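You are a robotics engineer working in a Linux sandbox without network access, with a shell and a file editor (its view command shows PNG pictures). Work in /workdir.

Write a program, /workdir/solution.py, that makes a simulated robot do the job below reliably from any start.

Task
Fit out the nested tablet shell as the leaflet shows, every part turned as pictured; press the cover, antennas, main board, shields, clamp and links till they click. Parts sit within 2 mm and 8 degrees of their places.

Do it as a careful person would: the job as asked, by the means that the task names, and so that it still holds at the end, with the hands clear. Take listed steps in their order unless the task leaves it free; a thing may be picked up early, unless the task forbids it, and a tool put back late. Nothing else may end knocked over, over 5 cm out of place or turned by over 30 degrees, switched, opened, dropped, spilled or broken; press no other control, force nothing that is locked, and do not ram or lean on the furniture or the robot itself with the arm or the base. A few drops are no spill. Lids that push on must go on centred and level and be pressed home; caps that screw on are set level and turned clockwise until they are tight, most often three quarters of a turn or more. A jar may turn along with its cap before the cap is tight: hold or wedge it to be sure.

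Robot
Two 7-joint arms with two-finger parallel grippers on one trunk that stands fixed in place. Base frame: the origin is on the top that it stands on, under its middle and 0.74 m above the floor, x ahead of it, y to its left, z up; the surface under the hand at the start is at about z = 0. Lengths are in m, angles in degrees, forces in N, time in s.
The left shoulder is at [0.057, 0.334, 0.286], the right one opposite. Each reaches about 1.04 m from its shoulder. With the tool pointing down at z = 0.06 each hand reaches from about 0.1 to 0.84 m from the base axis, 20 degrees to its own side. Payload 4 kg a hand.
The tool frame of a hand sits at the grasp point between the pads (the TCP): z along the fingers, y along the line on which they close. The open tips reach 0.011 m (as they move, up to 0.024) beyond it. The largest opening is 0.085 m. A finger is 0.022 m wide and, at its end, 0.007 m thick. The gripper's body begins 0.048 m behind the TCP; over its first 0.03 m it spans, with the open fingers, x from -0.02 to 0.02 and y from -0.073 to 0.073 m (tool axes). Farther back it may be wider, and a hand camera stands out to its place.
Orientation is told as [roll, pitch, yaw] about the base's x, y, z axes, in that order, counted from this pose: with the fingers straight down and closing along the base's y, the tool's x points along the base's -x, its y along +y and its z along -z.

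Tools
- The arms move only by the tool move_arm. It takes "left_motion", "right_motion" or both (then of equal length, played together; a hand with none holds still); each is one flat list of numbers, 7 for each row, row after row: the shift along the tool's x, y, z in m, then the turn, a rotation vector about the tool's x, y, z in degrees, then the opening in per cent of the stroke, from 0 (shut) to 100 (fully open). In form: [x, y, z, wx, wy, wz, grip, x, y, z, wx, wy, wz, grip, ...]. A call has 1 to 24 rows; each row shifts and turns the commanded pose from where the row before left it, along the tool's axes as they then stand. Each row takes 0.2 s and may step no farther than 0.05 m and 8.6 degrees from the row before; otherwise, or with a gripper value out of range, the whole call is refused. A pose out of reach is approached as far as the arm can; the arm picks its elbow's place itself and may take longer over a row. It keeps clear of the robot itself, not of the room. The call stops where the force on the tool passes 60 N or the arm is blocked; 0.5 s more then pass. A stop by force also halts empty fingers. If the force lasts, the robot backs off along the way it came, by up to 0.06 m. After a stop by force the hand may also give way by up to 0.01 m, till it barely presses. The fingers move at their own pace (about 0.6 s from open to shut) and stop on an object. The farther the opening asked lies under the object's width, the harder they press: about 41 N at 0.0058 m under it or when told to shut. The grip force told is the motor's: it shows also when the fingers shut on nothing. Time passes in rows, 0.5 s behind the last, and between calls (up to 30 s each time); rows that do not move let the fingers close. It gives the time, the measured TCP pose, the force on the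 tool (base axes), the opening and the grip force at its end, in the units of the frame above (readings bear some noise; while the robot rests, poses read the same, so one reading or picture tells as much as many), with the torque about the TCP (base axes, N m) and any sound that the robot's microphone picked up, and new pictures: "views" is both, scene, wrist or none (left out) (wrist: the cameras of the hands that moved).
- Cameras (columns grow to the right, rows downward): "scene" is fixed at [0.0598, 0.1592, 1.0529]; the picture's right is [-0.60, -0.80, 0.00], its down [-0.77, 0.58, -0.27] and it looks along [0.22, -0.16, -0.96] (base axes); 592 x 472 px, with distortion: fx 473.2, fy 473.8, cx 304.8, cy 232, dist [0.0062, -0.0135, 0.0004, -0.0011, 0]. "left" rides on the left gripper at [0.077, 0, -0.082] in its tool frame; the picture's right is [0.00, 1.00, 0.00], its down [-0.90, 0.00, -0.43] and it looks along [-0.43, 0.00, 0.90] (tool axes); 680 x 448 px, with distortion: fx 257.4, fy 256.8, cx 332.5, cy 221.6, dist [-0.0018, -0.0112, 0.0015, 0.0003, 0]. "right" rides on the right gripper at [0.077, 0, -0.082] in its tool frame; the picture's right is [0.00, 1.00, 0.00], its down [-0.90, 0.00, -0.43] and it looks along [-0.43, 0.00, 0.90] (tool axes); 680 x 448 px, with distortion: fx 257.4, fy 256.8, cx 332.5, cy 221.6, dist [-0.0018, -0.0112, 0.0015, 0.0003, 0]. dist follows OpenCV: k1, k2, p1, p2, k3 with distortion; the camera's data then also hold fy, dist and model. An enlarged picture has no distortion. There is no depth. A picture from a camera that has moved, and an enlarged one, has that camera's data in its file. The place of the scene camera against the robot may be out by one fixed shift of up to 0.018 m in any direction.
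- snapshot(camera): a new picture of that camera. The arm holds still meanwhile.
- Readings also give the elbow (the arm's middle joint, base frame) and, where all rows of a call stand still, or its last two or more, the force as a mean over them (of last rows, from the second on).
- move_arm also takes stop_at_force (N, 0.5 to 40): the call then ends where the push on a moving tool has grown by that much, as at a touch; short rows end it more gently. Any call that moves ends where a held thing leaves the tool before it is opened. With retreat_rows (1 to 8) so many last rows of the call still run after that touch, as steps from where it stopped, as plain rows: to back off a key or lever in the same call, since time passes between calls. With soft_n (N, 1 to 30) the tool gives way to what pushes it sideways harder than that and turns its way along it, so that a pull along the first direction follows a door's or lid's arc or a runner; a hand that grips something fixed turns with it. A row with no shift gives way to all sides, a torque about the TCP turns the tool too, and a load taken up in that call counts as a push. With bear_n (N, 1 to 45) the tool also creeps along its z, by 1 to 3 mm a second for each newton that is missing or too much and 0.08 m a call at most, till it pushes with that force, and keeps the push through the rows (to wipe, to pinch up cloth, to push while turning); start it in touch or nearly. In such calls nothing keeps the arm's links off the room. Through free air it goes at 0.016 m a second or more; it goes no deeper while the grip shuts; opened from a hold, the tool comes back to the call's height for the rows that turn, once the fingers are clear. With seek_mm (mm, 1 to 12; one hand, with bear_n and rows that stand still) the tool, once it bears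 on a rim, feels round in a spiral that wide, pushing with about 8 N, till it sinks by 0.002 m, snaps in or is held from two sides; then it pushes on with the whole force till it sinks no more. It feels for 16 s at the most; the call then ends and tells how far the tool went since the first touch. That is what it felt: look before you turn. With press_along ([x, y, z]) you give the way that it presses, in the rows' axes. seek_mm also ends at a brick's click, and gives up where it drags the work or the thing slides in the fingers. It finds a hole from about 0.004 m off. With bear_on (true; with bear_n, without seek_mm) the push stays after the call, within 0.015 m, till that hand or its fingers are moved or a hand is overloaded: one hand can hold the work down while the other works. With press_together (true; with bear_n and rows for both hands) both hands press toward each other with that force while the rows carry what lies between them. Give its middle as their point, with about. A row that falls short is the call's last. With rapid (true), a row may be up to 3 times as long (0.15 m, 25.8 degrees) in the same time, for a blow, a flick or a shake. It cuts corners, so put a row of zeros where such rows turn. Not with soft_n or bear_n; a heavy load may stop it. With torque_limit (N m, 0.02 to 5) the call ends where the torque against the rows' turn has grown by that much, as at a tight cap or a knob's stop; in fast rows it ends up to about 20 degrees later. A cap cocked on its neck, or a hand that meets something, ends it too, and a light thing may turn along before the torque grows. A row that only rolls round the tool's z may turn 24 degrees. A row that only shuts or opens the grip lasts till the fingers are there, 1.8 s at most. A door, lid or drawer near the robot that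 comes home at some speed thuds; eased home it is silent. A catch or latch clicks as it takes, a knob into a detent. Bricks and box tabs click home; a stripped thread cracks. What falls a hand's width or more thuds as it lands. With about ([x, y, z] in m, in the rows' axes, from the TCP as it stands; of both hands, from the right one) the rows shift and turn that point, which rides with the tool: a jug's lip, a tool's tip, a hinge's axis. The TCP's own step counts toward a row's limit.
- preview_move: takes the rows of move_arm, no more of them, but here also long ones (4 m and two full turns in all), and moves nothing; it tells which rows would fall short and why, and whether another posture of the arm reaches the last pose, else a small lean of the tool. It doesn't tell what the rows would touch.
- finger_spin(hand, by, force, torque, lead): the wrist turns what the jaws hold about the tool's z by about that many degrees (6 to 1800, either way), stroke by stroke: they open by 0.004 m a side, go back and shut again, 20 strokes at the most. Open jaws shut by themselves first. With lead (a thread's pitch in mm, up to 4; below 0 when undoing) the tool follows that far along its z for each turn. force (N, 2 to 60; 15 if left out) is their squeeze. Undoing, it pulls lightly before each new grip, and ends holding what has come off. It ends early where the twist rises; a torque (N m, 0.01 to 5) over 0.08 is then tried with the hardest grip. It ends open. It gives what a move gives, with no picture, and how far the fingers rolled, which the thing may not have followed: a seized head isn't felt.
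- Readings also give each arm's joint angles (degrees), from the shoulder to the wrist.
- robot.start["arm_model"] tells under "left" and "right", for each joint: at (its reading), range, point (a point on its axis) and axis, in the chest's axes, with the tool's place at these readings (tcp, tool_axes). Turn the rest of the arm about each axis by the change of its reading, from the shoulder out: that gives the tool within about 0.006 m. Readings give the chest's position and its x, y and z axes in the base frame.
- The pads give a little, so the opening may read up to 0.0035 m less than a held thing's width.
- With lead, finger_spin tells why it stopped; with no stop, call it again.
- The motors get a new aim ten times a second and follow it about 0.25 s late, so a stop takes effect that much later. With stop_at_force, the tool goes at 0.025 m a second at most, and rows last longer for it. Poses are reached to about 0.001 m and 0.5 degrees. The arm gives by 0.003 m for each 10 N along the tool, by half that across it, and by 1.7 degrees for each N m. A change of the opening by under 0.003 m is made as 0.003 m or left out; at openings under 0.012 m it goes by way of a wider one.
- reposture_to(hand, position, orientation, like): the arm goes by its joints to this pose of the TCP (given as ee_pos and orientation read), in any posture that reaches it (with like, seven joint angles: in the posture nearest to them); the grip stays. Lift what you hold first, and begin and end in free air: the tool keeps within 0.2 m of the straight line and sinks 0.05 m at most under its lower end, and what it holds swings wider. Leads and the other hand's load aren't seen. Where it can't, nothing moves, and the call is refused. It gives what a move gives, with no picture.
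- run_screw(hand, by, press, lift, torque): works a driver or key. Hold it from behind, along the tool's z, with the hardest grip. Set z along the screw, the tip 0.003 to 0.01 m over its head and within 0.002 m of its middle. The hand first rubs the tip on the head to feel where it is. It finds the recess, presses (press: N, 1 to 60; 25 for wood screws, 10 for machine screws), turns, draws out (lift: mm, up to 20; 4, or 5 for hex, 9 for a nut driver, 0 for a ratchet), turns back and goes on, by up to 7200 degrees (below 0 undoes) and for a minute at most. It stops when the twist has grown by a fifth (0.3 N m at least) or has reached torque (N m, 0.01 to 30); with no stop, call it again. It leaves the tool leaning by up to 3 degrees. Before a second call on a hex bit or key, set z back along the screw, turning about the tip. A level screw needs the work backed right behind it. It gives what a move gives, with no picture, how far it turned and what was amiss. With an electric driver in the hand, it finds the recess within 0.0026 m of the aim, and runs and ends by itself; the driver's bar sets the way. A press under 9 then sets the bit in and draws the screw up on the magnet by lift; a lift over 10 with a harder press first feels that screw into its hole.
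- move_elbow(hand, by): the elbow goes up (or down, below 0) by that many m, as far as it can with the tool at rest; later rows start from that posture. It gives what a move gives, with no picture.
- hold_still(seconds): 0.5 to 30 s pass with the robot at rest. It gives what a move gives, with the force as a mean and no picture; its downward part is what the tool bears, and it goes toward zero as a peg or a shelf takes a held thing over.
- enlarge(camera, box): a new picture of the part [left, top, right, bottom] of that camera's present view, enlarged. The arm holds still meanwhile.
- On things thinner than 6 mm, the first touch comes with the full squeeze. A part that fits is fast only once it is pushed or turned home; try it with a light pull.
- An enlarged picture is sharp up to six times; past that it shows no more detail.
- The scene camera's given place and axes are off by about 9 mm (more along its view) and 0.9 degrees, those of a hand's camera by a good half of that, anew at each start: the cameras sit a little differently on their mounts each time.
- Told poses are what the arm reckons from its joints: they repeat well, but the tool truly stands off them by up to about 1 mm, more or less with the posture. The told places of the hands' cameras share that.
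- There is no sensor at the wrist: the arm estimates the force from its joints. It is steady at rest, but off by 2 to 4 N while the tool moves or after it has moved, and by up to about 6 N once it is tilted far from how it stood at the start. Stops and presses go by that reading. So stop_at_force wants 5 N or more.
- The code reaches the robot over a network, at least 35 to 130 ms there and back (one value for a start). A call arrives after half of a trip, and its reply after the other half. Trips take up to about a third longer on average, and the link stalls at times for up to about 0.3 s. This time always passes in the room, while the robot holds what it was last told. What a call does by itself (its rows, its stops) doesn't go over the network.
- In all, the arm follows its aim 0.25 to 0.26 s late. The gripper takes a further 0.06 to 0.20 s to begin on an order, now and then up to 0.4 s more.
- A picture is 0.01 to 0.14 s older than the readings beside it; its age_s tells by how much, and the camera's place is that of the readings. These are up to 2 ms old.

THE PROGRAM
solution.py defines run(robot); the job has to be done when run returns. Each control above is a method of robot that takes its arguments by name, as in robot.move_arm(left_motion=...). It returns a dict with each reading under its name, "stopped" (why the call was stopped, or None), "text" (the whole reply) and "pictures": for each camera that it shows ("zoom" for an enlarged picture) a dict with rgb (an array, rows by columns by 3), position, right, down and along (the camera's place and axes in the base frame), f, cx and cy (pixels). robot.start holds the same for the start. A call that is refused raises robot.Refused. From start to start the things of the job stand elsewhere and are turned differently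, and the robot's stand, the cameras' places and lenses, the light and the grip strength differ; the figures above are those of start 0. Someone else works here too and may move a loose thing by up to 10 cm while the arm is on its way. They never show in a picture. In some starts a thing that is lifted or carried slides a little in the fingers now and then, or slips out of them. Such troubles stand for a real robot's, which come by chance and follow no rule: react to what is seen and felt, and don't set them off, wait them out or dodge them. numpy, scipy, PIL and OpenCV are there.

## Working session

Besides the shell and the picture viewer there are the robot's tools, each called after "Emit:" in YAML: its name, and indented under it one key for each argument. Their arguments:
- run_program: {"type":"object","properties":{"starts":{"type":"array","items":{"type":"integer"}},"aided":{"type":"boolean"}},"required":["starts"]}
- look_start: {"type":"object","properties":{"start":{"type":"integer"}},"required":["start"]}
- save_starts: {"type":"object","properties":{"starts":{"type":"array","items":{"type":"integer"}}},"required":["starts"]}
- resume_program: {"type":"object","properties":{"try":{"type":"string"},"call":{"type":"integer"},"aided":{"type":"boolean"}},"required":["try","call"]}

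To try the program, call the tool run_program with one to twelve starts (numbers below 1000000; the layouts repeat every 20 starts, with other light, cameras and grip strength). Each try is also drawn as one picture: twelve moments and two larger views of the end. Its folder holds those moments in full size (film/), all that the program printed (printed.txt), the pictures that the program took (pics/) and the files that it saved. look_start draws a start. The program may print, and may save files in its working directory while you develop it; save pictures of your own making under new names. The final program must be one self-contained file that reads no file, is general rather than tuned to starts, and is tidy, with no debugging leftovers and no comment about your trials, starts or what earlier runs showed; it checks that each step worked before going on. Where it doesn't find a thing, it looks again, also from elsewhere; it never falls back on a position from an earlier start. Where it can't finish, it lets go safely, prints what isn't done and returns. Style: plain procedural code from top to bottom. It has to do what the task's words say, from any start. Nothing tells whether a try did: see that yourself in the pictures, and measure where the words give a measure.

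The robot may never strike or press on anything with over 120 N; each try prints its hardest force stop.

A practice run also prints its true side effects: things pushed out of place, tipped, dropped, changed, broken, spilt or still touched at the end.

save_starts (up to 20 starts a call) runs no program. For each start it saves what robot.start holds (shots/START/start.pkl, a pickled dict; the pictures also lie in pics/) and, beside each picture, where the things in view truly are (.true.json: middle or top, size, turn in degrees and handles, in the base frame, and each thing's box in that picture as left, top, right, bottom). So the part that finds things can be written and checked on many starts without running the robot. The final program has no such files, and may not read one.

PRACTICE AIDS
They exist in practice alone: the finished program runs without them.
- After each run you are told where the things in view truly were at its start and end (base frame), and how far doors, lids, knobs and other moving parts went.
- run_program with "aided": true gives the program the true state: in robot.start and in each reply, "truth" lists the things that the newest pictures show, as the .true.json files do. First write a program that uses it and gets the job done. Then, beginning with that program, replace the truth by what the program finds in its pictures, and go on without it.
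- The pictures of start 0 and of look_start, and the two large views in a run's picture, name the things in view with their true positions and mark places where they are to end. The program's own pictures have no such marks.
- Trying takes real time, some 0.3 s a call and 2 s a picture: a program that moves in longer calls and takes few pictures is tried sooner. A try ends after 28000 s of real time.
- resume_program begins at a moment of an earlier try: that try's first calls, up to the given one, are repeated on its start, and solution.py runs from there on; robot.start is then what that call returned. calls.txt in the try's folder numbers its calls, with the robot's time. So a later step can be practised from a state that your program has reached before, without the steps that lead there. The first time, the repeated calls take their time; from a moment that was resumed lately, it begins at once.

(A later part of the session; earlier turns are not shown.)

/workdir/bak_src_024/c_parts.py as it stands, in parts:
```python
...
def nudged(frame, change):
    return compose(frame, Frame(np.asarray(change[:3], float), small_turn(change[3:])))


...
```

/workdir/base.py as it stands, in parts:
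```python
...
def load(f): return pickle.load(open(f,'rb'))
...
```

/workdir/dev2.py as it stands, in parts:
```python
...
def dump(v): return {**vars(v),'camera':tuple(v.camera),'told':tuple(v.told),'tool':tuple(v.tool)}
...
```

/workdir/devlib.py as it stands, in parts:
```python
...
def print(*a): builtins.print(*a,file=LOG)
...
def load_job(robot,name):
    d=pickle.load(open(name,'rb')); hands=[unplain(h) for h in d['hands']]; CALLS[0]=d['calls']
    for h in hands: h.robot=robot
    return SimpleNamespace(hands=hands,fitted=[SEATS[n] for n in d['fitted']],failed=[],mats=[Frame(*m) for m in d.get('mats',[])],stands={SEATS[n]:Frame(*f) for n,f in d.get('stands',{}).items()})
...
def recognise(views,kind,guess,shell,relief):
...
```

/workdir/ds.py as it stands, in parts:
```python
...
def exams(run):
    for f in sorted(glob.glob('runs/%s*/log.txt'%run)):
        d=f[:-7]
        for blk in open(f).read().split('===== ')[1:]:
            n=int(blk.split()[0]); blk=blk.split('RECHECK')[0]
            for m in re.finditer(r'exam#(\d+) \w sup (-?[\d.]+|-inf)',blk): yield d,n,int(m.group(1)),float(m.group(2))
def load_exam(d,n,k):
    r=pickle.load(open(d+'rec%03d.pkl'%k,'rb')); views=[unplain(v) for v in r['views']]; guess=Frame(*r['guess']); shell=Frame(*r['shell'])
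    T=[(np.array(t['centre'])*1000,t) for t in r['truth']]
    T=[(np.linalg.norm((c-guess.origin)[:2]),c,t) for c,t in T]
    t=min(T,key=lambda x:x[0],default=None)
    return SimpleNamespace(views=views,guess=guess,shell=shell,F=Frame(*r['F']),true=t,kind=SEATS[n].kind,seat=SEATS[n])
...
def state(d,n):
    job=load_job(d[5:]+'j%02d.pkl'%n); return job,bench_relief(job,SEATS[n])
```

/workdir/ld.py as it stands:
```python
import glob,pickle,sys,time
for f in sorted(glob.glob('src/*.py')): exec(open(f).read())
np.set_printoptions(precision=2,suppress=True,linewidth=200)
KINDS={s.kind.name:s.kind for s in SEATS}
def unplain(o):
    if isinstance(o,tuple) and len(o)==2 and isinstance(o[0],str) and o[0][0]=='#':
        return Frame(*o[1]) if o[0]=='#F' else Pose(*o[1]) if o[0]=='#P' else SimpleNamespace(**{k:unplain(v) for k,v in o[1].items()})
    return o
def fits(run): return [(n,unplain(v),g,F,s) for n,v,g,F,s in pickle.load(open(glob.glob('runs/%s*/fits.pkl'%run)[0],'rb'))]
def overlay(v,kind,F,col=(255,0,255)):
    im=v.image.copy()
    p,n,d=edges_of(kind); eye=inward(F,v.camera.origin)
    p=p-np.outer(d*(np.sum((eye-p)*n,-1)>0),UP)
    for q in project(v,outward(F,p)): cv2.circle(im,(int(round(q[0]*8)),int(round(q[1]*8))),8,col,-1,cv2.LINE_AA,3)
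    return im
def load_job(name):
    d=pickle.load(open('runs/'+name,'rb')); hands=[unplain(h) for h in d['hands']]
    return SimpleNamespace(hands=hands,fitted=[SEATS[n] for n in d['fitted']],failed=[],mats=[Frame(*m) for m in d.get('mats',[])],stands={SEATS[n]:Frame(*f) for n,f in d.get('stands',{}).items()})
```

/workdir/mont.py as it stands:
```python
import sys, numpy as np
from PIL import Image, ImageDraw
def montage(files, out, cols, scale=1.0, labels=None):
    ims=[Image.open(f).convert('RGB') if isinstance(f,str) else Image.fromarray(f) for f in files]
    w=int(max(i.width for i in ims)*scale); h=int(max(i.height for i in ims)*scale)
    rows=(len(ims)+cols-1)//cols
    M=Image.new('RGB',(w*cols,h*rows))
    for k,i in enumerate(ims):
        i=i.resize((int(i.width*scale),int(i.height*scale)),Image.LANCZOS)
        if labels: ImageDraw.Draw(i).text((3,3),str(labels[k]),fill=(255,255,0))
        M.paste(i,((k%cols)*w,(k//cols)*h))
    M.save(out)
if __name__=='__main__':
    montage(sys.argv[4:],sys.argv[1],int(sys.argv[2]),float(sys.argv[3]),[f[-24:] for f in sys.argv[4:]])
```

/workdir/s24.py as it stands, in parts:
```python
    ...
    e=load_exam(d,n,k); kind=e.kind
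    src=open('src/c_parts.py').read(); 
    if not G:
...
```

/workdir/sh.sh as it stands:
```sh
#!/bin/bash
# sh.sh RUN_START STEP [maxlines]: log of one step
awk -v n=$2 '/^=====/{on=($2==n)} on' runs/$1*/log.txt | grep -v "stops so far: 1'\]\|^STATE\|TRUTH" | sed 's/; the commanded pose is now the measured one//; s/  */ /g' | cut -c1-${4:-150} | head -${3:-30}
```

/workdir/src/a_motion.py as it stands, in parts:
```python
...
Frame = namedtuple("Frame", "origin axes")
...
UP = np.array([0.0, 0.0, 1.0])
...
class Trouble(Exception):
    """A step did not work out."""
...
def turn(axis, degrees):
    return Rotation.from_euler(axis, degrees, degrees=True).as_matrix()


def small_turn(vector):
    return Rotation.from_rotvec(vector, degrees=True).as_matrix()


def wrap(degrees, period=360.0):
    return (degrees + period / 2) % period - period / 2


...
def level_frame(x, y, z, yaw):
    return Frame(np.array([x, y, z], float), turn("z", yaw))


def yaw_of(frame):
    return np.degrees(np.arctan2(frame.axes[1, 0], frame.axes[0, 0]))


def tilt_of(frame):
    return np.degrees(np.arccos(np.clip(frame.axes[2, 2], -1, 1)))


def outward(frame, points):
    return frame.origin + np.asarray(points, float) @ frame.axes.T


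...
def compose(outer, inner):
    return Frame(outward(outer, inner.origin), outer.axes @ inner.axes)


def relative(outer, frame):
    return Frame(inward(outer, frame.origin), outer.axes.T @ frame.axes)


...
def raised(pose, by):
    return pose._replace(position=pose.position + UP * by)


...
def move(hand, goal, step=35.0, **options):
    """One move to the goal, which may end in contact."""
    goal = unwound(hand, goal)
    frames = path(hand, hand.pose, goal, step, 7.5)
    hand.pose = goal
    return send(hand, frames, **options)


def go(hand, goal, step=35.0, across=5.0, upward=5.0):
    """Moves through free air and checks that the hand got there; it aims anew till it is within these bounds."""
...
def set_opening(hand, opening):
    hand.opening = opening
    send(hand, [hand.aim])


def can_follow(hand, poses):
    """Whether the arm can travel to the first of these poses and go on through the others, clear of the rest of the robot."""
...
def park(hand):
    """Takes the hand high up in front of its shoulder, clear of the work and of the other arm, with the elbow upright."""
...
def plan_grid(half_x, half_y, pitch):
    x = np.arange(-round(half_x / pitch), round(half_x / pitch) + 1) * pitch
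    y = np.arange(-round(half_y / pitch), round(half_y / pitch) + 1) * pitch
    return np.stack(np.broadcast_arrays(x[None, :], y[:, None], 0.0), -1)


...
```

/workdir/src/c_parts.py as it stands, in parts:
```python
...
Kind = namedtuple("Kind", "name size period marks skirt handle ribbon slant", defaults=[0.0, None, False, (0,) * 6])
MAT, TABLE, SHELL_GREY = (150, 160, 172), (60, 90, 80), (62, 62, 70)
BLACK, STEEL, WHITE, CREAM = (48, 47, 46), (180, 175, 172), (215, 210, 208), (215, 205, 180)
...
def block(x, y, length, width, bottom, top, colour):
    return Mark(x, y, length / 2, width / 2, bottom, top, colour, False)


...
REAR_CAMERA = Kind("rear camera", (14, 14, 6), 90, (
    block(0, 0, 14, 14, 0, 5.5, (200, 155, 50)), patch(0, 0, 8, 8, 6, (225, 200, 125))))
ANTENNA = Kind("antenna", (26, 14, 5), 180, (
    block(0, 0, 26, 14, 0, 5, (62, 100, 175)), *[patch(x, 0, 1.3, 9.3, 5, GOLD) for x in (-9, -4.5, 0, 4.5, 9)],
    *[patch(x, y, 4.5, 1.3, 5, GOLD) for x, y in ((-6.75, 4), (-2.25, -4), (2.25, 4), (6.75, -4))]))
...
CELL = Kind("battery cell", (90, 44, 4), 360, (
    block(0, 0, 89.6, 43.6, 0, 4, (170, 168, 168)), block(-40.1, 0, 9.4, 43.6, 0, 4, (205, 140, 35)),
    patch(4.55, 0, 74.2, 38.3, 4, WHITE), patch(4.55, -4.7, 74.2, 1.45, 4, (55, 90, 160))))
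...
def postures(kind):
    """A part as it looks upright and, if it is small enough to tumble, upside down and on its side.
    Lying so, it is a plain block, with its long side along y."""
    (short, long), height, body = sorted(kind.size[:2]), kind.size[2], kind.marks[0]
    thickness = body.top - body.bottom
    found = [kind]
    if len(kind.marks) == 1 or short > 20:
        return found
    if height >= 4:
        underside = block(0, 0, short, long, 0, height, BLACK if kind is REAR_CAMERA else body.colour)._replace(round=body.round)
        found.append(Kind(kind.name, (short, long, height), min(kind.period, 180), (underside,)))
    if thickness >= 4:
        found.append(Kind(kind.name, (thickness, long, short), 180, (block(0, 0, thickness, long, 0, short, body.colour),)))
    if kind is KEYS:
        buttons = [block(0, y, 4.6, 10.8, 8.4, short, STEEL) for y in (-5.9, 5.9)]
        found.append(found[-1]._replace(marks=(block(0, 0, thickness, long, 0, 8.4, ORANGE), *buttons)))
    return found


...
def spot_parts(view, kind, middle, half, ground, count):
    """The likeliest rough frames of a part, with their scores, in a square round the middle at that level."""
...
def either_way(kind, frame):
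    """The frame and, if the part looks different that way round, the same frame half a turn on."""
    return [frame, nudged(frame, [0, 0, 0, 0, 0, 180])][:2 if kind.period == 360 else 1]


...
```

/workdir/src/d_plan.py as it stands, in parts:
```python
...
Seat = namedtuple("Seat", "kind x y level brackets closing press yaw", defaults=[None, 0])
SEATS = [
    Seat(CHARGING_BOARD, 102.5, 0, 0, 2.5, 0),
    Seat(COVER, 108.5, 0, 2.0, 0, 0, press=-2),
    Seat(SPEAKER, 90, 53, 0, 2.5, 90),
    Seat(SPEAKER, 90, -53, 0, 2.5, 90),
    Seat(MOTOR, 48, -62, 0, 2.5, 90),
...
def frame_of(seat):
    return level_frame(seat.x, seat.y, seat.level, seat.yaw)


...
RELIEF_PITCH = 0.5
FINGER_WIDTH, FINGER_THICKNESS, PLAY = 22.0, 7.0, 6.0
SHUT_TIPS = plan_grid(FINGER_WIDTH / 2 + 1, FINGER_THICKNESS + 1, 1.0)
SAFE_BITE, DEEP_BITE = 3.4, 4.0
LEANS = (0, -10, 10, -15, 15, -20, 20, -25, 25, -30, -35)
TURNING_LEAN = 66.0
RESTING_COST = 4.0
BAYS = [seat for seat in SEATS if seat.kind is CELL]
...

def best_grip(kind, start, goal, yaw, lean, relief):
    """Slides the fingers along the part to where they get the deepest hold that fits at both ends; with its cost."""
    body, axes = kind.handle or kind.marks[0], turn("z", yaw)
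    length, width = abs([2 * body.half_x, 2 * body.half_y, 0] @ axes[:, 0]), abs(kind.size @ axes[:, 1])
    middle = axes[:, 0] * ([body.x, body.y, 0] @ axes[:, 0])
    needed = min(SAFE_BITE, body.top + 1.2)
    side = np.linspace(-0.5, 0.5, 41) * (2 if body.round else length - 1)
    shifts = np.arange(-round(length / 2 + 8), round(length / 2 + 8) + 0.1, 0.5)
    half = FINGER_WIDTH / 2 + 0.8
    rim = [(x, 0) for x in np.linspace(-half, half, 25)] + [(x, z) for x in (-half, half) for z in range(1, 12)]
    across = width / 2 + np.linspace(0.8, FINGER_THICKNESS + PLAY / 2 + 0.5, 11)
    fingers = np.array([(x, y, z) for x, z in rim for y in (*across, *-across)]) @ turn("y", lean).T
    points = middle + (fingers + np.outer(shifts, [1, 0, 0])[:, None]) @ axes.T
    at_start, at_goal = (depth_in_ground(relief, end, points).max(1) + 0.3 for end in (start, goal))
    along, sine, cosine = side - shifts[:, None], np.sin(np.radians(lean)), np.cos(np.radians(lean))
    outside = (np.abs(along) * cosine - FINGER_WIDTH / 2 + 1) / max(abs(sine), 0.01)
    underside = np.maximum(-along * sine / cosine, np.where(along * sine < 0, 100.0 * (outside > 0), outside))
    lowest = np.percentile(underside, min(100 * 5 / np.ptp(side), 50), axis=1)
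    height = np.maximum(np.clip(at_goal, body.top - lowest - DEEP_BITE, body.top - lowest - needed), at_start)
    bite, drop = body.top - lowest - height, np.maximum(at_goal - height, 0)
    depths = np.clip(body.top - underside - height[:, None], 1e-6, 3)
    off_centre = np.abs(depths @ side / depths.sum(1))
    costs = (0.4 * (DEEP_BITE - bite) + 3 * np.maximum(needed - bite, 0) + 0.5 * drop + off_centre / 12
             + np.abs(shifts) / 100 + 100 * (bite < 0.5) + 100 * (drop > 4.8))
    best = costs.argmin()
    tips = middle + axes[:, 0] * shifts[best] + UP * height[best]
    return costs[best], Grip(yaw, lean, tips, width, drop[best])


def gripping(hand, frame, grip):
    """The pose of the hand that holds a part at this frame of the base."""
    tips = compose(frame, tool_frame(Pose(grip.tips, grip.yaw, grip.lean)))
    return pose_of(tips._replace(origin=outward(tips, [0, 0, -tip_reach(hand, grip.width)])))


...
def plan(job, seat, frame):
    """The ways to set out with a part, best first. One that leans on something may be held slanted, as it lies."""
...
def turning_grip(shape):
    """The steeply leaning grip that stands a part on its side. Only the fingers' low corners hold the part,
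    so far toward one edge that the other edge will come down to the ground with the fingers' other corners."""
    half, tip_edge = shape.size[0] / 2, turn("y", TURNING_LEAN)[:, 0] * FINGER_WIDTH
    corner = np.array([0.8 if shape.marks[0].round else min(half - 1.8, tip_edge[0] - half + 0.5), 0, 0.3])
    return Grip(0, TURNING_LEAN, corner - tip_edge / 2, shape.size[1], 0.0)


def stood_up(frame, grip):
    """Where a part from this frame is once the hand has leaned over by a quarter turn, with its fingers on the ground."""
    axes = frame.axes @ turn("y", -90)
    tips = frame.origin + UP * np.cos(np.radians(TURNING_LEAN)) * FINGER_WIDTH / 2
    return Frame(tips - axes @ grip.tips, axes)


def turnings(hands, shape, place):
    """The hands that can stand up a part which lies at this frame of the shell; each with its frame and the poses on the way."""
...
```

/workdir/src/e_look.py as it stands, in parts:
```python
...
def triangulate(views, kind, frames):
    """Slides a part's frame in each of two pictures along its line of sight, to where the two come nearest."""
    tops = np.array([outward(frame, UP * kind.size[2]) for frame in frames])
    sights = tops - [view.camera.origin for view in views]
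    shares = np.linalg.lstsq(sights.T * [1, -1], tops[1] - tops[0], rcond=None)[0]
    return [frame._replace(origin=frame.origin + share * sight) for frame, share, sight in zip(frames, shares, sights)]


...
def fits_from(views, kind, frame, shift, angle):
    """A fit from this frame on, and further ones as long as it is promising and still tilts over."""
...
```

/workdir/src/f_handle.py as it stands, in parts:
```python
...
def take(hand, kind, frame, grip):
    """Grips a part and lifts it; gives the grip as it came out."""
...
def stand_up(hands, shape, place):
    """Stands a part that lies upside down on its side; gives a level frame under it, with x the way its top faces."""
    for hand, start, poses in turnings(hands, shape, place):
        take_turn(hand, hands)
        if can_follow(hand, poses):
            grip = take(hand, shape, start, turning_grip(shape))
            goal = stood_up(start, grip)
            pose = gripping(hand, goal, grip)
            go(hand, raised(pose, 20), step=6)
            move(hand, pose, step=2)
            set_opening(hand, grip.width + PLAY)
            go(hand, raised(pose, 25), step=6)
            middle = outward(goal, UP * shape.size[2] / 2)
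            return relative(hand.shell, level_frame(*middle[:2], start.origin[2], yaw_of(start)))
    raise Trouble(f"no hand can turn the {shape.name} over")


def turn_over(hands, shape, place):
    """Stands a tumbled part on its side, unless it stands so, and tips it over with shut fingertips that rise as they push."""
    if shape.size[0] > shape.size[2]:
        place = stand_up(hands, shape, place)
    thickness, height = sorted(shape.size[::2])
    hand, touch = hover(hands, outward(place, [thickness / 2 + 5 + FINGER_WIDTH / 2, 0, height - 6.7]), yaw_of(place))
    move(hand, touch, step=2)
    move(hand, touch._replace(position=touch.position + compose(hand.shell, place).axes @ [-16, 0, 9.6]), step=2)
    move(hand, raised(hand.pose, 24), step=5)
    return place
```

```bash
cd /workdir && python3 mont.py v/t1.jpg 3 0.55 runs/048_start140/rec087.jpg runs/048_start140/rec101.jpg runs/048_start140/rec103.jpg runs/048_start141/rec029.jpg runs/048_start143/rec015.jpg runs/048_start143/rec090.jpg runs/048_start148/rec019.jpg runs/048_start148/rec157.jpg runs/048_start155/rec067.jpg; for s in 140:14 148:17 148:18 ; do ./sh.sh 048_start${s%:*} ${s#*:} 600 150 | grep -v "nudged\|conf#\|over#\|push\|hover\|shell" | head -24; done
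```

```text
===== 14 ribbon clamp
 exam#93 r sup 0.99/1 [-366.1 -62.8] z 13.0 yaw -159 tilt 0.0 moved 1.5 | true [-0.6 0. 0. ] tilt 0 yaw -69.0
 carry right grip 180 -15 [-9.5 0. 4.06] drop 0.2 d 699
 open 19.0 gap 24.1 sq 24.5 F [ 0.4 -0.2 1.2] t=2117.5
 turned by -11
DEV DROP at 0.37; trying again
 exam#95 r sup 0.95/31 DOWN [-252.6 -44.3] z 5.3 yaw 159 tilt 1.5 moved 0.3 | true [-0.6 -0.5 -0.3] tilt 180 yaw -112.0
 carry right grip 270 0 [ 0. 11.5 2. ] drop 0.0 d 661
 open 5.0 gap 10.0 sq 23.8 F [ 0.6 -1.2 3.4] t=2155.5
 REST [ 19. -31. 0.] -38
 hold 97 -0.25 sup0 0.74 sup 0.74 gap 10.0
 open 16.0 gap 16.4 sq 0.1 F [ 1.1 -0.4 0.4] t=2171.3
 TURN
 elbow reposture_to right [-40.9, 17.8, -33.4, 55.8, 10.4, 108.9, 12.3] -> [-20.8, 14.9, 0.2, 57.0, 0.0, 108.1, 21.1] t=2182 
 carry left grip 0 66.0 [-1.27 0. 10.35] drop 0.0 d 438
 open 19.0 gap 24.1 sq 21.9 F [-1.4 2.5 2. ] t=2194.8
 open 30.0 gap 30.4 sq 0.0 F [0.8 1.2 0.8] t=2203.8
 stood#99 [(array([-1.1, -0.1, 5.5]), 90)]
 exam#100 l sup 0.80/161 SIDE [ 17.3 -28.8] z 13.0 yaw 142 tilt 0.0 moved 5.3 | true [0.1 0.7 1. ] tilt 90 yaw -128.0
 TURN
 exam#101 l sup 0.81/164 NONE [ 16.9 -28.3] z 13.2 yaw -38 tilt 2.0 moved 0.6 | true [0.6 1.2 2.8] tilt 90 yaw -128.0
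the ribbon clamp is not there; looking elsewhere
 elbow reposture_to left [16.8, 19.9, 62.1, 58.2, -19.1, 111.0, 36.9] -> [-19.2, 15.3, 0.6, 56.3, -0.2, 108.5, 19.7] t=2294 
 exam#102 l sup 0.82/140 NONE [ 19.2 -21.5] z 14.1 yaw 145 tilt 49.6 moved 7.9 | true [-4.4 2.1 3. ] tilt 90 yaw -128.0
===== 17 battery link
 exam#141 r sup 1.00/1 [-368.7 -28.7] z 12.0 yaw 9 tilt 0.0 moved 0.3
 carry right grip 180 0 [0. 0. 0.6] drop 0.7 d 517
 open 7.0 gap 11.9 sq 20.5 F [2.8 1.5 1.2] t=5094.2
 hold 143 0.5 sup0 0.58 sup 0.66 gap 11.9
 open 18.0 gap 18.0 sq 0.1 F [3.6 1.4 1. ] t=5114.9
 exam#144 r sup 0.99/20 [-38.7 32.3] z 21.8 yaw -0 tilt 17.1 moved 0.9
 INSEAT [-0.28 -0.05 5.11] -0.4 tilt 17.0
 HOME
===== 18 battery link
 exam#145 l sup 0.86/173 DOWN [-302.5 -0.9] z 5.0 yaw 101 tilt 0.0 moved 11.0
 carry left grip 180 0 [0. 0. 0.3] drop 0.0 d 328
 open 34.0 gap 39.1 sq 20.9 F [-0.9 0.4 -2.8] t=5183.0
 REST [ 19. -31. 4.] 90
 turned by -9
DEV DROP at 0.65; trying again
 elbow reposture_to right [3.3, 14.7, 36.5, 59.5, -9.4, 108.3, 29.3] -> [-19.9, 13.9, 1.0, 58.3, -0.3, 107.8, 20.8] t=5425 
 exam#147 l sup 0.28/89 NONE [-3.3 23.1] z -16.4 yaw 179 tilt 41.4 moved 4.4
the battery link is not there; looking elsewhere
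 GAVE UP the battery link could not be fitted
 RECHECK 2
 exam#148 r sup 0.77/31 [89.7 52.3] z 13.0 yaw -0 tilt 0.0 moved 0.8 | true [0.8 0. 0. ] tilt 0 yaw -90.0
 INSEAT [ 0.19 0.51 -0.7 ] -0.2 tilt 0.1
 NOT HOME
 exam#149 r sup 0.72/99 [89.3 52.6] z 13.0 yaw 180 tilt 0.0 moved 0.8 | true [0.4 0.6 0. ] tilt 0 yaw -90.0
 INSEAT [-0.45 0.58 -0.89] 180.0 tilt 0.0
 DRAG [1. 0.] 0
the right hand did not get through (something holds it back); trying again
 exam#150 r sup 0.77/93 [89.3 52.5] z 13.0 yaw -180 tilt 0.0 moved 3.1 | true [ 0.6 -0.4 0. ] tilt 0 yaw -90.0
 INSEAT [ 0.28 0.32 -0.82] -179.9 tilt 0.1
 NOT HOME
 exam#151 r sup 0.77/88 [89.2 52.3] z 13.0 yaw 0 tilt 0.0 moved 1.1 | true [0.7 0.5 0. ] tilt 0 yaw -90.0
 INSEAT [-0.35 0.05 -0.53] -0.0 tilt 0.0
```

View /workdir/v/t1.jpg

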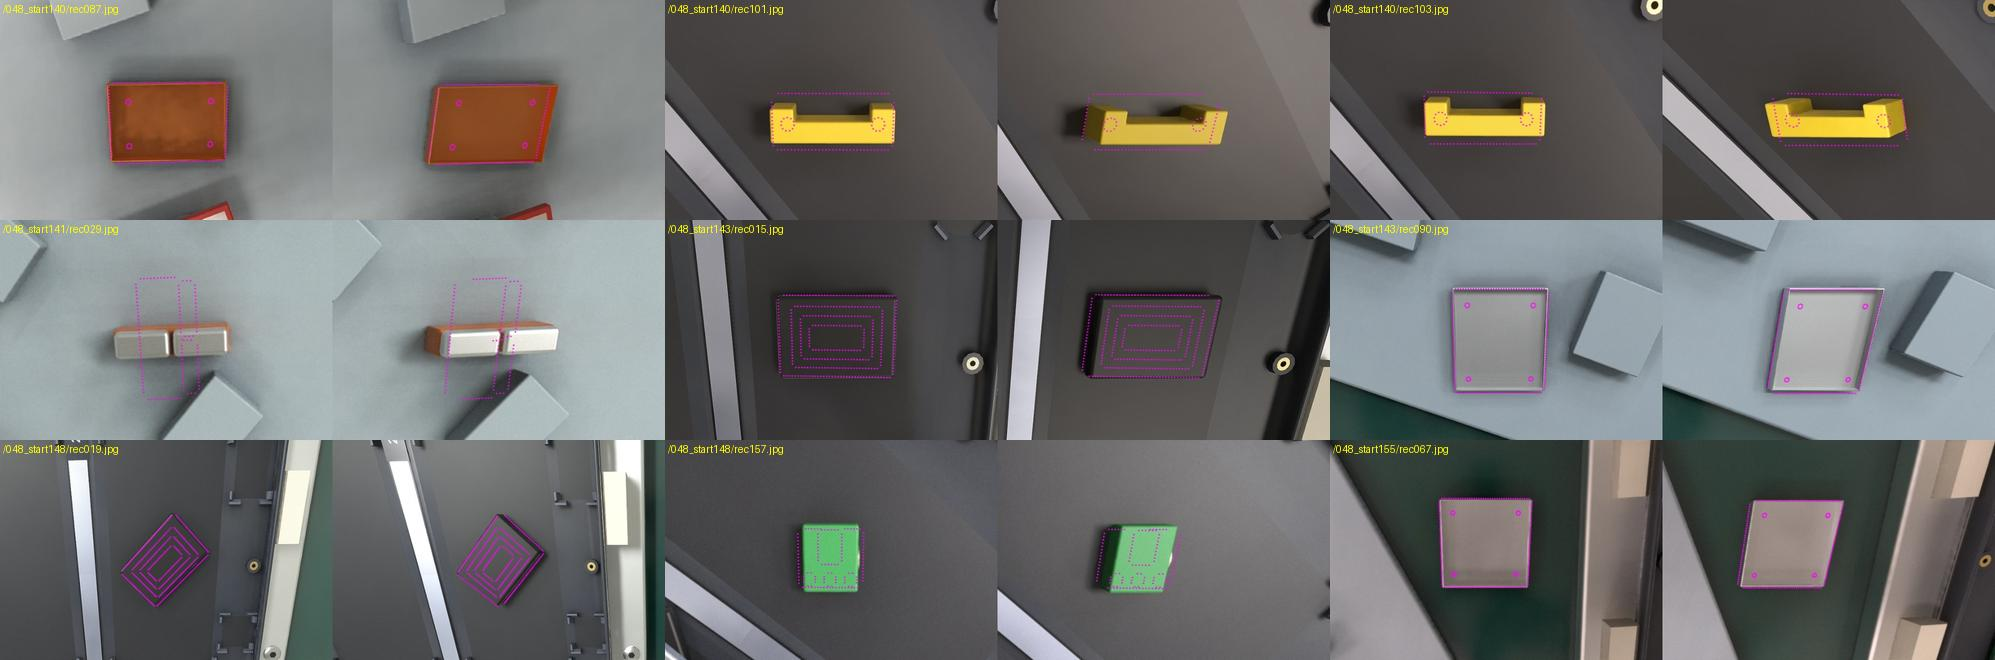

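```bash
cd /workdir && cat > s43.py <<'E'
# plans for all natural stands of recorded jobs -> pickle, to compare before/after
from ds import *
out={}
for d in sorted(glob.glob('runs/045_*/'))+sorted(glob.glob('runs/048_*/')):
    for n in range(19):
        if not glob.glob(d+'j%02d.pkl'%n): continue
        job,relief=state(d,n); job.relief=relief; job.slides=[]
        if SEATS[n] not in job.stands: continue
        o=plan(job,SEATS[n],job.stands[SEATS[n]])
        out[d,n]=[(round(c.cost,1),c.hand.name,c.grip.yaw,c.grip.lean,tuple(c.grip.tips.round(1)),round(c.grip.drop,1),tuple(c.goal.origin)) for c in o[:1]]
pickle.dump(out,open(sys.argv[1],'wb'))
E
time python3 s43.py v/plans_before.pkl
python3 - <<'E'
p='src/d_plan.py'; s=open(p).read()
s=s.replace('''FINGER_WIDTH, FINGER_THICKNESS, PLAY = 22.0, 7.0, 6.0
SHUT_TIPS = plan_grid(FINGER_WIDTH / 2 + 1, FINGER_THICKNESS + 1, 1.0)
''','''FINGER_WIDTH, FINGER_THICKNESS, PLAY = 22.0, 7.0, 6.0
# From so far above its tip on, a finger has a narrower back that makes it thicker.
BACK_HEIGHT, BACK_WIDTH, BACK_THICKNESS = 6.5, 15.0, 13.5
SHUT_TIPS = np.vstack([*plan_grid(FINGER_WIDTH / 2 + 1, FINGER_THICKNESS + 1, 1.0),
                       *plan_grid(BACK_WIDTH / 2, BACK_THICKNESS, 1.0) + UP * BACK_HEIGHT])
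''')
s=s.replace('''    half = FINGER_WIDTH / 2 + 0.8
    rim = [(x, 0) for x in np.linspace(-half, half, 25)] + [(x, z) for x in (-half, half) for z in range(1, 12)]
    across = width / 2 + np.linspace(0.8, FINGER_THICKNESS + PLAY / 2 + 0.5, 11)
    fingers = np.array([(x, y, z) for x, z in rim for y in (*across, *-across)]) @ turn("y", lean).T
    points = middle + (fingers + np.outer(shifts, [1, 0, 0])[:, None]) @ axes.T
''','''    points = middle + (finger_points(width) @ turn("y", lean).T + np.outer(shifts, [1, 0, 0])[:, None]) @ axes.T
''')
s=s.replace('''def best_grip(''','''def finger_points(width):
    """Points all over the lower ends of the fingers, on their way from open to shut on a part of this width."""
    half = FINGER_WIDTH / 2 + 0.8
    rim = [(x, 0) for x in np.linspace(-half, half, 25)] + [(x, z) for x in (-half, half) for z in range(1, 12)]
    points = [(x, y, z) for x, z in rim for y in np.linspace(0.8, FINGER_THICKNESS + PLAY / 2 + 0.5, 11)]
    points += [(x, y, BACK_HEIGHT) for x in np.linspace(-BACK_WIDTH / 2, BACK_WIDTH / 2, 9)
               for y in np.linspace(FINGER_THICKNESS, BACK_THICKNESS + PLAY / 2, 6)]
    return np.array([(x, side * (width / 2 + y), z) for x, y, z in points for side in (-1, 1)])


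def best_grip(''')
open(p,'w').write(s)
E
python3 s43.py v/plans_after.pkl; python3 -c "
import pickle
a,b=[pickle.load(open('v/plans_%s.pkl'%n,'rb')) for n in ('before','after')]
print(len(a),sum(a[k]!=b[k] for k in a))
for k in a:
    if a[k]!=b[k]: print(k,str(a[k]).replace('np.float64',''),str(b[k]).replace('np.float64',''))
" | head -20
```

```text
Still running in the background as job /tmp/bash_jobs.1000/b5665165e9a5 (pid 18289).
real	5m42.155s
user	5m35.736s
sys	0m0.921s
```

```bash
cd /workdir && cat /tmp/bash_jobs.1000/b5665165e9a5/stdout | cut -c1-250; cat > s44.py <<'E'
from ds import *
seen=set()
for d in sorted(glob.glob('runs/045_*/'))+sorted(glob.glob('runs/048_*/')):
    job=load_job(d[5:]+'j00.pkl'); key=tuple(np.round(job.hands[0].shell.origin[:2],-1))
    if key in seen: continue
    seen.add(key); shape=postures(ANTENNA)[1]
    print(key,d)
    for bay in BAYS[::-1]:
        row=[]
        for yaw in range(-90,90,15):
            t=list(turnings(job.hands,shape,level_frame(bay.x,bay.y,0,yaw)))
            row.append('%4d:%-9s'%(yaw,''.join('%s%d'%(h.name[0],wrap(yaw_of(relative(h.shell,s)))) for h,s,p in t)))
        print('  ',bay.y,*row)
E
python3 s44.py
```

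```text
399 11
('runs/045_start123/', 3) [((3.8), 'right', 270, -20, ((-0.0), (-5.0), (3.5)), (0.8), ((90.0), (-53.0), (0.0)))] [((4.0), 'right', 270, -20, ((-0.0), (-5.0), (3.5)), (1.3), ((90.0), (-53.0), (0.0)))]
('runs/045_start124/', 7) [((4.1), 'left', 270, -15, ((0.0), (4.0), (0.2)), (3.4), ((-96.0), (-59.0), (0.0)))] [((4.1), 'left', 270, -15, ((0.0), (0.5), (1.1)), (3.5), ((-96.0), (-59.0), (0.0)))]
('runs/045_start126/', 2) [((2.2), 'left', 270, -10, ((-0.0), (-4.0), (2.3)), (0.0), ((90.0), (53.0), (0.0)))] [((2.6), 'left', 270, -10, ((-0.0), (-4.0), (2.6)), (0.6), ((90.0), (53.0), (0.0)))]
('runs/045_start126/', 7) [((4.4), 'left', 270, -15, ((0.0), (4.0), (0.2)), (3.4), ((-96.0), (-59.0), (0.0)))] [((4.4), 'left', 270, -15, ((0.0), (0.5), (1.1)), (3.5), ((-96.0), (-59.0), (0.0)))]
('runs/045_start128/', 3) [((4.1), 'right', 270, -20, ((-0.0), (-5.0), (3.5)), (0.8), ((90.0), (-53.0), (0.0)))] [((4.3), 'right', 270, -20, ((-0.0), (-5.0), (3.5)), (1.3), ((90.0), (-53.0), (0.0)))]
('runs/045_start133/', 7) [((4.0), 'left', 270, -15, ((0.0), (4.0), (0.2)), (3.4), ((-96.0), (-59.0), (0.0)))] [((4.0), 'left', 270, -15, ((0.0), (0.5), (1.1)), (3.5), ((-96.0), (-59.0), (0.0)))]
('runs/045_start139/', 3) [((2.1), 'left', 90, 10, ((-0.0), (-2.5), (2.3)), (0.0), ((90.0), (-53.0), (0.0)))] [((2.1), 'left', 270, 0, ((0.0), (0.0), (1.8)), (1.2), ((90.0), (-53.0), (0.0)))]
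('runs/045_start139/', 7) [((5.8), 'left', 270, -30, ((-0.0), (-8.0), (3.9)), (2.4), ((-96.0), (-59.0), (0.0)))] [((5.9), 'left', 270, -30, ((-0.0), (-8.0), (3.9)), (2.5), ((-96.0), (-59.0), (0.0)))]
('runs/048_start143/', 3) [((3.2), 'right', 270, -20, ((-0.0), (-5.0), (3.5)), (0.8), ((90.0), (-53.0), (0.0)))] [((3.4), 'right', 270, -20, ((-0.0), (-5.0), (3.5)), (1.3), ((90.0), (-53.0), (0.0)))]
('runs/048_start146/', 2) [((2.2), 'left', 270, -10, ((-0.0), (-4.0), (2.3)), (0.0), ((90.0), (53.0), (0.0)))] [((2.6), 'left', 270, -10, ((-0.0), (-4.0), (2.6)), (0.6), ((90.0), (53.0), (0.0)))]
('runs/048_start148/', 3) [((3.6), 'right', 270, -20, ((-0.0), (-5.0), (3.5)), (0.8), ((90.0), (-53.0), (0.0)))] [((3.8), 'right', 270, -20, ((-0.0), (-5.0), (3.5)), (1.3), ((90.0), (-53.0), (0.0)))]
(np.float64(270.0), np.float64(80.0)) runs/045_start121/
   -31  -90:l-89r-89r90  -75:l-75l105r105  -60:l-60l120   -45:l-45l135   -30:l-30l150   -15:             0:            15:            30:            45:r45         60:r60r-120    75:r75r-105 
   31  -90:r-89       -75:l-75       -60:l-60       -45:l-45       -30:l-30       -15:l-15l165     0:            15:            30:            45:            60:r-120       75:r-105    
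(np.float64(320.0), np.float64(30.0)) runs/045_start122/
   -31  -90:l90r-89r90  -75:l-75l105   -60:l-59l120   -45:l-45l135   -30:l150       -15:l-15         0:            15:            30:r30         45:r45         60:r60r-120    75:r75r-105 
   31  -90:           -75:l-75       -60:l-59       -45:l-45       -30:l-30       -15:l-15l165     0:            15:r15r-165    30:            45:            60:r-120       75:r-105    
(np.float64(270.0), np.float64(-220.0)) runs/045_start123/
   -31  -90:           -75:           -60:           -45:           -30:           -15:             0:r0          15:r15         30:r-150       45:r-135       60:r-120       75:l-105    
   31  -90:l-89       -75:           -60:           -45:           -30:           -15:r-15         0:r0          15:r15r-165    30:r-150       45:r-135       60:            75:l-105    
(np.float64(270.0), np.float64(130.0)) runs/045_start124/
   -31  -90:r-89r90    -75:l-75l105r105  -60:l-60l120   -45:l-45l135   -30:l-30l150   -15:             0:            15:            30:            45:r45         60:r60r-120    75:r75r-105 
   31  -90:r-89       -75:l-75       -60:l-60       -45:l-45       -30:l-30       -15:l-15l165     0:            15:            30:            45:            60:            75:r-105    
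(np.float64(320.0), np.float64(230.0)) runs/045_start130/
   -31  -90:r-89       -75:r-75       -60:l-59       -45:l-45l135   -30:l-30l150   -15:l-15l165     0:l-180       15:            30:            45:            60:            75:         
   31  -90:r-89       -75:           -60:           -45:l-45       -30:l-30       -15:l-15l165     0:l0l-180     15:            30:            45:            60:            75:         
(np.float64(320.0), np.float64(130.0)) runs/045_start137/
   -31  -90:r-89r90    -75:l-75       -60:l-60l120   -45:l-45l135   -30:l-30l150   -15:l-15l165     0:            15:            30:r30         45:r45         60:r60         75:r75r-105 
   31  -90:r-89       -75:           -60:l-60       -45:l-45       -30:l-30       -15:l-15l165     0:l0          15:            30:            45:            60:            75:r-105    
(np.float64(320.0), np.float64(-20.0)) runs/048_start152/
   -31  -90:l-89l90r90  -75:l-75l105   -60:l-59l120   -45:l135       -30:l150       -15:             0:            15:r-165       30:r30         45:r45r-135    60:r60r-120    75:l75r75r-105
   31  -90:           -75:l-75       -60:l-59       -45:           -30:           -15:l-15         0:            15:r15r-165    30:r-150       45:r-135       60:r-120       75:r-105    
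```

```bash
cd /workdir && python3 - <<'E'
p='src/d_plan.py'; s=open(p).read()
old=s[s.index('def stood_up('):]
new='''def stood_up(shape, frame, grip):
    """Where a part from this frame is once the hand has leaned over by a quarter turn, with its fingers on the ground.
    A part that is too thin to stand goes on a little, so that it falls the right way."""
    swing = 90 if shape.size[2] > 3 else 99
    axes = frame.axes @ turn("y", -swing)
    tips = frame.origin + UP * np.sin(np.radians(swing - TURNING_LEAN)) * FINGER_WIDTH / 2
    return Frame(tips - axes @ grip.tips, axes)


def turner(hands, shape, place):
    """A hand that can stand up a part which lies at this frame of the shell, if any, and the frame from which it would."""
    grip = turning_grip(shape)
    for hand in sorted(hands, key=lambda each: each.parked):
        park(hand)
    for hand, spin in product(hands, (0, 180)):
        start = compose(hand.shell, nudged(place, [0, 0, 0, 0, 0, spin]))
        flat, upright = (gripping(hand, frame, grip) for frame in (start, stood_up(shape, start, grip)))
        if can_follow(hand, [flat, raised(flat, 20), raised(upright, 20), upright]):
            return hand, start
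    return None, None


def turning_seat(job, shape):
    """Where a tumbled part is turned over: in a battery bay, askew toward an arm that can lean there with some to spare."""
    for bay, yaw in product(BAYS[::-1], (-45, 45, -60, 60, -30, 30, -75, 75, -15, 15, 0)):
        seat = Seat(shape, bay.x, bay.y, CELL.size[2] * (bay in job.fitted), 0, 90, yaw=yaw)
        if all(turner(job.hands, shape, frame_of(seat._replace(yaw=yaw + off)))[0] for off in (-5, 5)):
            return seat
    raise Trouble(f"there is no place to turn the {shape.name} over")
'''
s=s.replace(old,new)
open(p,'w').write(s)

p='src/f_handle.py'; s=open(p).read()
old=s[s.index('    for hand, start, poses in turnings('):s.index('def turn_over(')]
new='''    hand, start = turner(hands, shape, place)
    if not hand:
        raise Trouble(f"no hand can turn the {shape.name} over")
    grip = take(hand, shape, start, turning_grip(shape))
    goal = stood_up(shape, start, grip)
    pose = gripping(hand, goal, grip)
    go(hand, raised(pose, 20), step=6)
    move(hand, pose, step=2)
    set_opening(hand, grip.width + PLAY)
    go(hand, raised(pose, 25), step=6)
    middle = outward(goal, UP * shape.size[2] / 2)
    return relative(hand.shell, level_frame(*middle[:2], start.origin[2], yaw_of(start)))


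'''
s=s.replace(old,new).replace("[-16, 0, 9.6]","[-22, 0, 9.6]")
open(p,'w').write(s)

p='src/c_parts.py'; s=open(p).read()
s=s.replace('''    if len(kind.marks) == 1 or short > 20:
        return found
    if height >= 4:
        underside = block(0, 0, short, long, 0, height, BLACK if kind is REAR_CAMERA else body.colour)._replace(round=body.round)
        found.append(Kind(kind.name, (short, long, height), min(kind.period, 180), (underside,)))
''','''    if len(kind.marks) == 1 or long > 40:
        return found
    underside = block(0, 0, short, long, 0, height, BLACK if kind is REAR_CAMERA else body.colour)._replace(round=body.round)
    found.append(Kind(kind.name, (short, long, height), min(kind.period, 180), (underside,)))
''')
s=s.replace('''    """The frame and, if the part looks different that way round, the same frame half a turn on."""
    return [frame, nudged(frame, [0, 0, 0, 0, 0, 180])][:2 if kind.period == 360 else 1]
''','''    """The frame, and those turns of it in which the part has much the same outline and yet looks different."""
    step = 90 if np.ptp(kind.size[:2]) < 3 else 180
    return [nudged(frame, [0, 0, 0, 0, 0, yaw]) for yaw in range(0, kind.period or 1, step)]
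''')
open(p,'w').write(s)
E
cat > s45.py <<'E'
# recogniser benchmark on records with truth near the guess: python3 s45.py MODE part/of
from ds import *
import json
mode=sys.argv[1]; part,of=map(int,sys.argv[2].split('/'))
cv2.setNumThreads(1)
cases=[]
for run in ('041','045','046','047','048'):
  for f in sorted(glob.glob('runs/%s*/log.txt'%run)):
    d=f[:-7]; last=None
    for blk in open(f).read().split('===== ')[1:]:
        n=int(blk.split()[0]); blk=blk.split('RECHECK')[0]
        for m in re.finditer(r'exam#(\d+) \w sup (\S+) (NONE|DOWN|SIDE|) ?\[.*\| true \[(.*?)\] tilt (\S+) yaw (\S+)',blk):
            k,tilt=int(m.group(1)),float(m.group(5)); off=np.array(m.group(4).split(),float)
            if np.abs(off[:2]).max()>14 or (d,n,tilt,m.group(6))==last or not glob.glob(d+'j%02d.pkl'%n): continue
            last=(d,n,tilt,m.group(6))
            if mode=='tilt' and 5<tilt<70 or mode=='big' and 5<tilt<70 and max(SEATS[n].kind.size)>40 or mode=='flip' and tilt>=70: cases.append((d,n,k,tilt,m.group(3)))
bad=0; T=0
for d,n,k,tilt,was in cases[part::of]:
    e=load_exam(d,n,k); job,relief=state(d,n); t=time.time()
    try: shape,F=recognise(e.views,e.kind,e.guess,e.shell,relief); num=postures(e.kind).index(shape); err=np.linalg.norm(outward(F,UP*shape.size[2]/2)-e.true[1]); r='posture %d tilt %.0f err %.1f'%(num,tilt_of(F),err); ok=err<2.2 and (abs(tilt_of(F)-tilt)<5 and num==0 if tilt<70 else num==1 if tilt>135 else num>1)
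    except Missing: r='NONE'; ok=False
    T+=time.time()-t; bad+=not ok
    if not ok or was=='NONE': print(d[5:-1],n,e.kind.name,k,'true',tilt,was,'->',r,'OK' if ok else 'BAD','%.0fs'%(time.time()-t))
print(len(cases[part::of]),'cases',bad,'bad','%.0fs'%T)
E
(python3 s45.py tilt 0/2 > v/b0.txt & python3 s45.py tilt 1/2 > v/b1.txt; wait; cat v/b0.txt v/b1.txt)
```

```text
048_start140 1 port cover 6 true 12.0  -> posture 0 tilt 0 err 2.5 BAD 0s
048_start146 16 battery cell 106 true 20.0 NONE -> NONE BAD 14s
048_start150 13 small shield 68 true 6.0  -> posture 0 tilt 0 err 1.0 BAD 0s
048_start155 15 battery cell 85 true 20.0 NONE -> NONE BAD 15s
048_start155 15 battery cell 91 true 20.0 NONE -> NONE BAD 15s
048_start157 2 speaker 10 true 11.0  -> posture 0 tilt 0 err 1.3 BAD 0s
20 cases 6 bad 97s
048_start146 15 battery cell 98 true 20.0 NONE -> NONE BAD 14s
048_start150 15 battery cell 81 true 19.0 NONE -> NONE BAD 14s
048_start155 15 battery cell 88 true 20.0 NONE -> NONE BAD 14s
048_start155 15 battery cell 94 true 20.0 NONE -> NONE BAD 14s
20 cases 4 bad 103s
```

```bash
cd /workdir && cat > s46.py <<'E'
from ds import *
cv2.setNumThreads(1)
for d,n,k in [('runs/048_start146/',15,98),('runs/048_start150/',15,81),('runs/048_start155/',15,85),('runs/048_start155/',15,94),('runs/048_start143/',11,73)]:
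    e=load_exam(d,n,k); kind,views,guess=e.kind,e.views,e.guess
    spots=[max((spot_parts(v,kind,guess.origin,16,c,1)[0] for c in (MAT,TABLE,SHELL_GREY)),key=lambda s:s[0])[1] for v in views]
    top=np.mean([outward(f,UP*kind.size[2]) for f in triangulate(views,kind,spots)],axis=0)
    print(d,k,'top-true',top-e.true[1],'yaws',[yaw_of(s) for s in spots],e.true[2]['yaw'],e.true[2]['tilt'])
    for direction in (0,180,20,200):
      row=[]
      for tilt in (8,12,16,20,24,28,32):
        best=0
        for flat in either_way(kind,spots[0]):
            axes=flat.axes@small_turn(turn('z',direction)@[tilt,0,0])
            for s,F in fits_from(views,kind,Frame(top-axes@UP*kind.size[2],axes),2.0,6+tilt/5):
                if s>best: best,t=s,tilt_of(F)
        row.append('%d:%.2f(%.0f)'%(tilt,best,t) if best else '-')
      print('  ',direction,*row)
E
python3 s46.py
```

```text
runs/048_start146/ 98 top-true [5.35 4.15 3.67] yaws [np.float64(-54.000000000000014), np.float64(-54.000000000000014)] -64.0 20
   0 8:0.16(8) 12:0.19(13) 16:0.09(16) 20:0.23(20) 24:0.21(22) 28:0.14(28) 32:0.15(32)
   180 8:0.11(6) 12:0.05(9) 16:0.04(15) 20:0.05(19) 24:0.10(23) 28:0.12(28) 32:0.10(32)
   20 8:0.15(6) 12:0.14(12) 16:0.11(16) 20:0.04(20) 24:0.07(25) 28:0.05(28) 32:0.05(33)
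   200 8:0.08(7) 12:0.09(9) 16:0.14(13) 20:0.10(18) 24:0.13(23) 28:0.11(30) 32:0.10(32)
runs/048_start150/ 81 top-true [ -8.49  -1.78 -11.15] yaws [np.float64(-90.00000000000001), np.float64(-84.00000000000003)] -80.0 19
   0 8:0.03(7) 12:0.00(13) - - - - -
   180 8:0.01(7) - - - - - -
   20 8:0.16(8) 12:0.18(13) 16:0.19(16) 20:0.20(20) 24:0.19(23) 28:0.21(27) 32:0.25(32)
   200 - - - 20:0.21(17) - - -
runs/048_start155/ 85 top-true [ 0.21 -0.97  1.14] yaws [np.float64(-102.00000000000003), np.float64(-102.00000000000003)] -101.0 20
   0 8:0.44(14) 12:0.44(14) 16:0.57(16) 20:0.83(21) 24:0.55(23) 28:0.38(31) 32:0.50(32)
   180 8:0.50(6) 12:0.50(6) 16:0.50(6) 20:0.32(21) 24:0.41(25) 28:0.41(25) 32:0.41(32)
   20 8:0.21(11) 12:0.31(14) 16:0.39(16) 20:0.41(20) 24:0.37(22) 28:0.34(27) 32:0.23(33)
   200 8:0.49(6) 12:0.50(6) 16:0.50(6) 20:0.31(17) 24:0.16(23) 28:0.31(27) 32:0.29(31)
runs/048_start155/ 94 top-true [ 2.69 -1.57  3.  ] yaws [np.float64(-96.00000000000001), np.float64(-96.00000000000001)] -101.0 20
   0 8:0.21(12) 12:0.32(14) 16:0.44(16) 20:0.55(20) 24:0.26(24) 28:0.14(28) 32:0.13(32)
   180 8:0.34(12) 12:0.35(13) 16:0.35(13) 20:0.35(13) 24:0.23(28) - 32:0.14(33)
   20 8:0.17(11) 12:0.10(13) 16:0.35(17) 20:0.40(18) 24:0.21(23) 28:0.15(27) 32:0.14(31)
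   200 8:0.24(6) 12:0.25(13) 16:0.26(15) 20:0.25(17) 24:0.25(22) - -
runs/048_start143/ 73 top-true [ 0.56  0.8  -1.69] yaws [np.float64(-84.00000000000003), np.float64(-78.0)] -89.0 28
   0 8:0.37(7) 12:0.35(11) 16:0.37(16) 20:0.39(19) 24:0.34(25) 28:0.37(27) 32:0.33(32)
   180 8:0.42(8) 12:0.32(11) 16:0.32(16) 20:0.33(20) 24:0.35(24) 28:0.32(27) 32:0.32(32)
   20 8:0.38(6) 12:0.35(12) 16:0.35(16) 20:0.34(19) 24:0.33(24) 28:0.35(28) 32:0.33(32)
   200 8:0.43(8) 12:0.37(13) 16:0.38(16) 20:0.34(19) 24:0.32(24) 28:0.32(28) 32:0.23(32)
```

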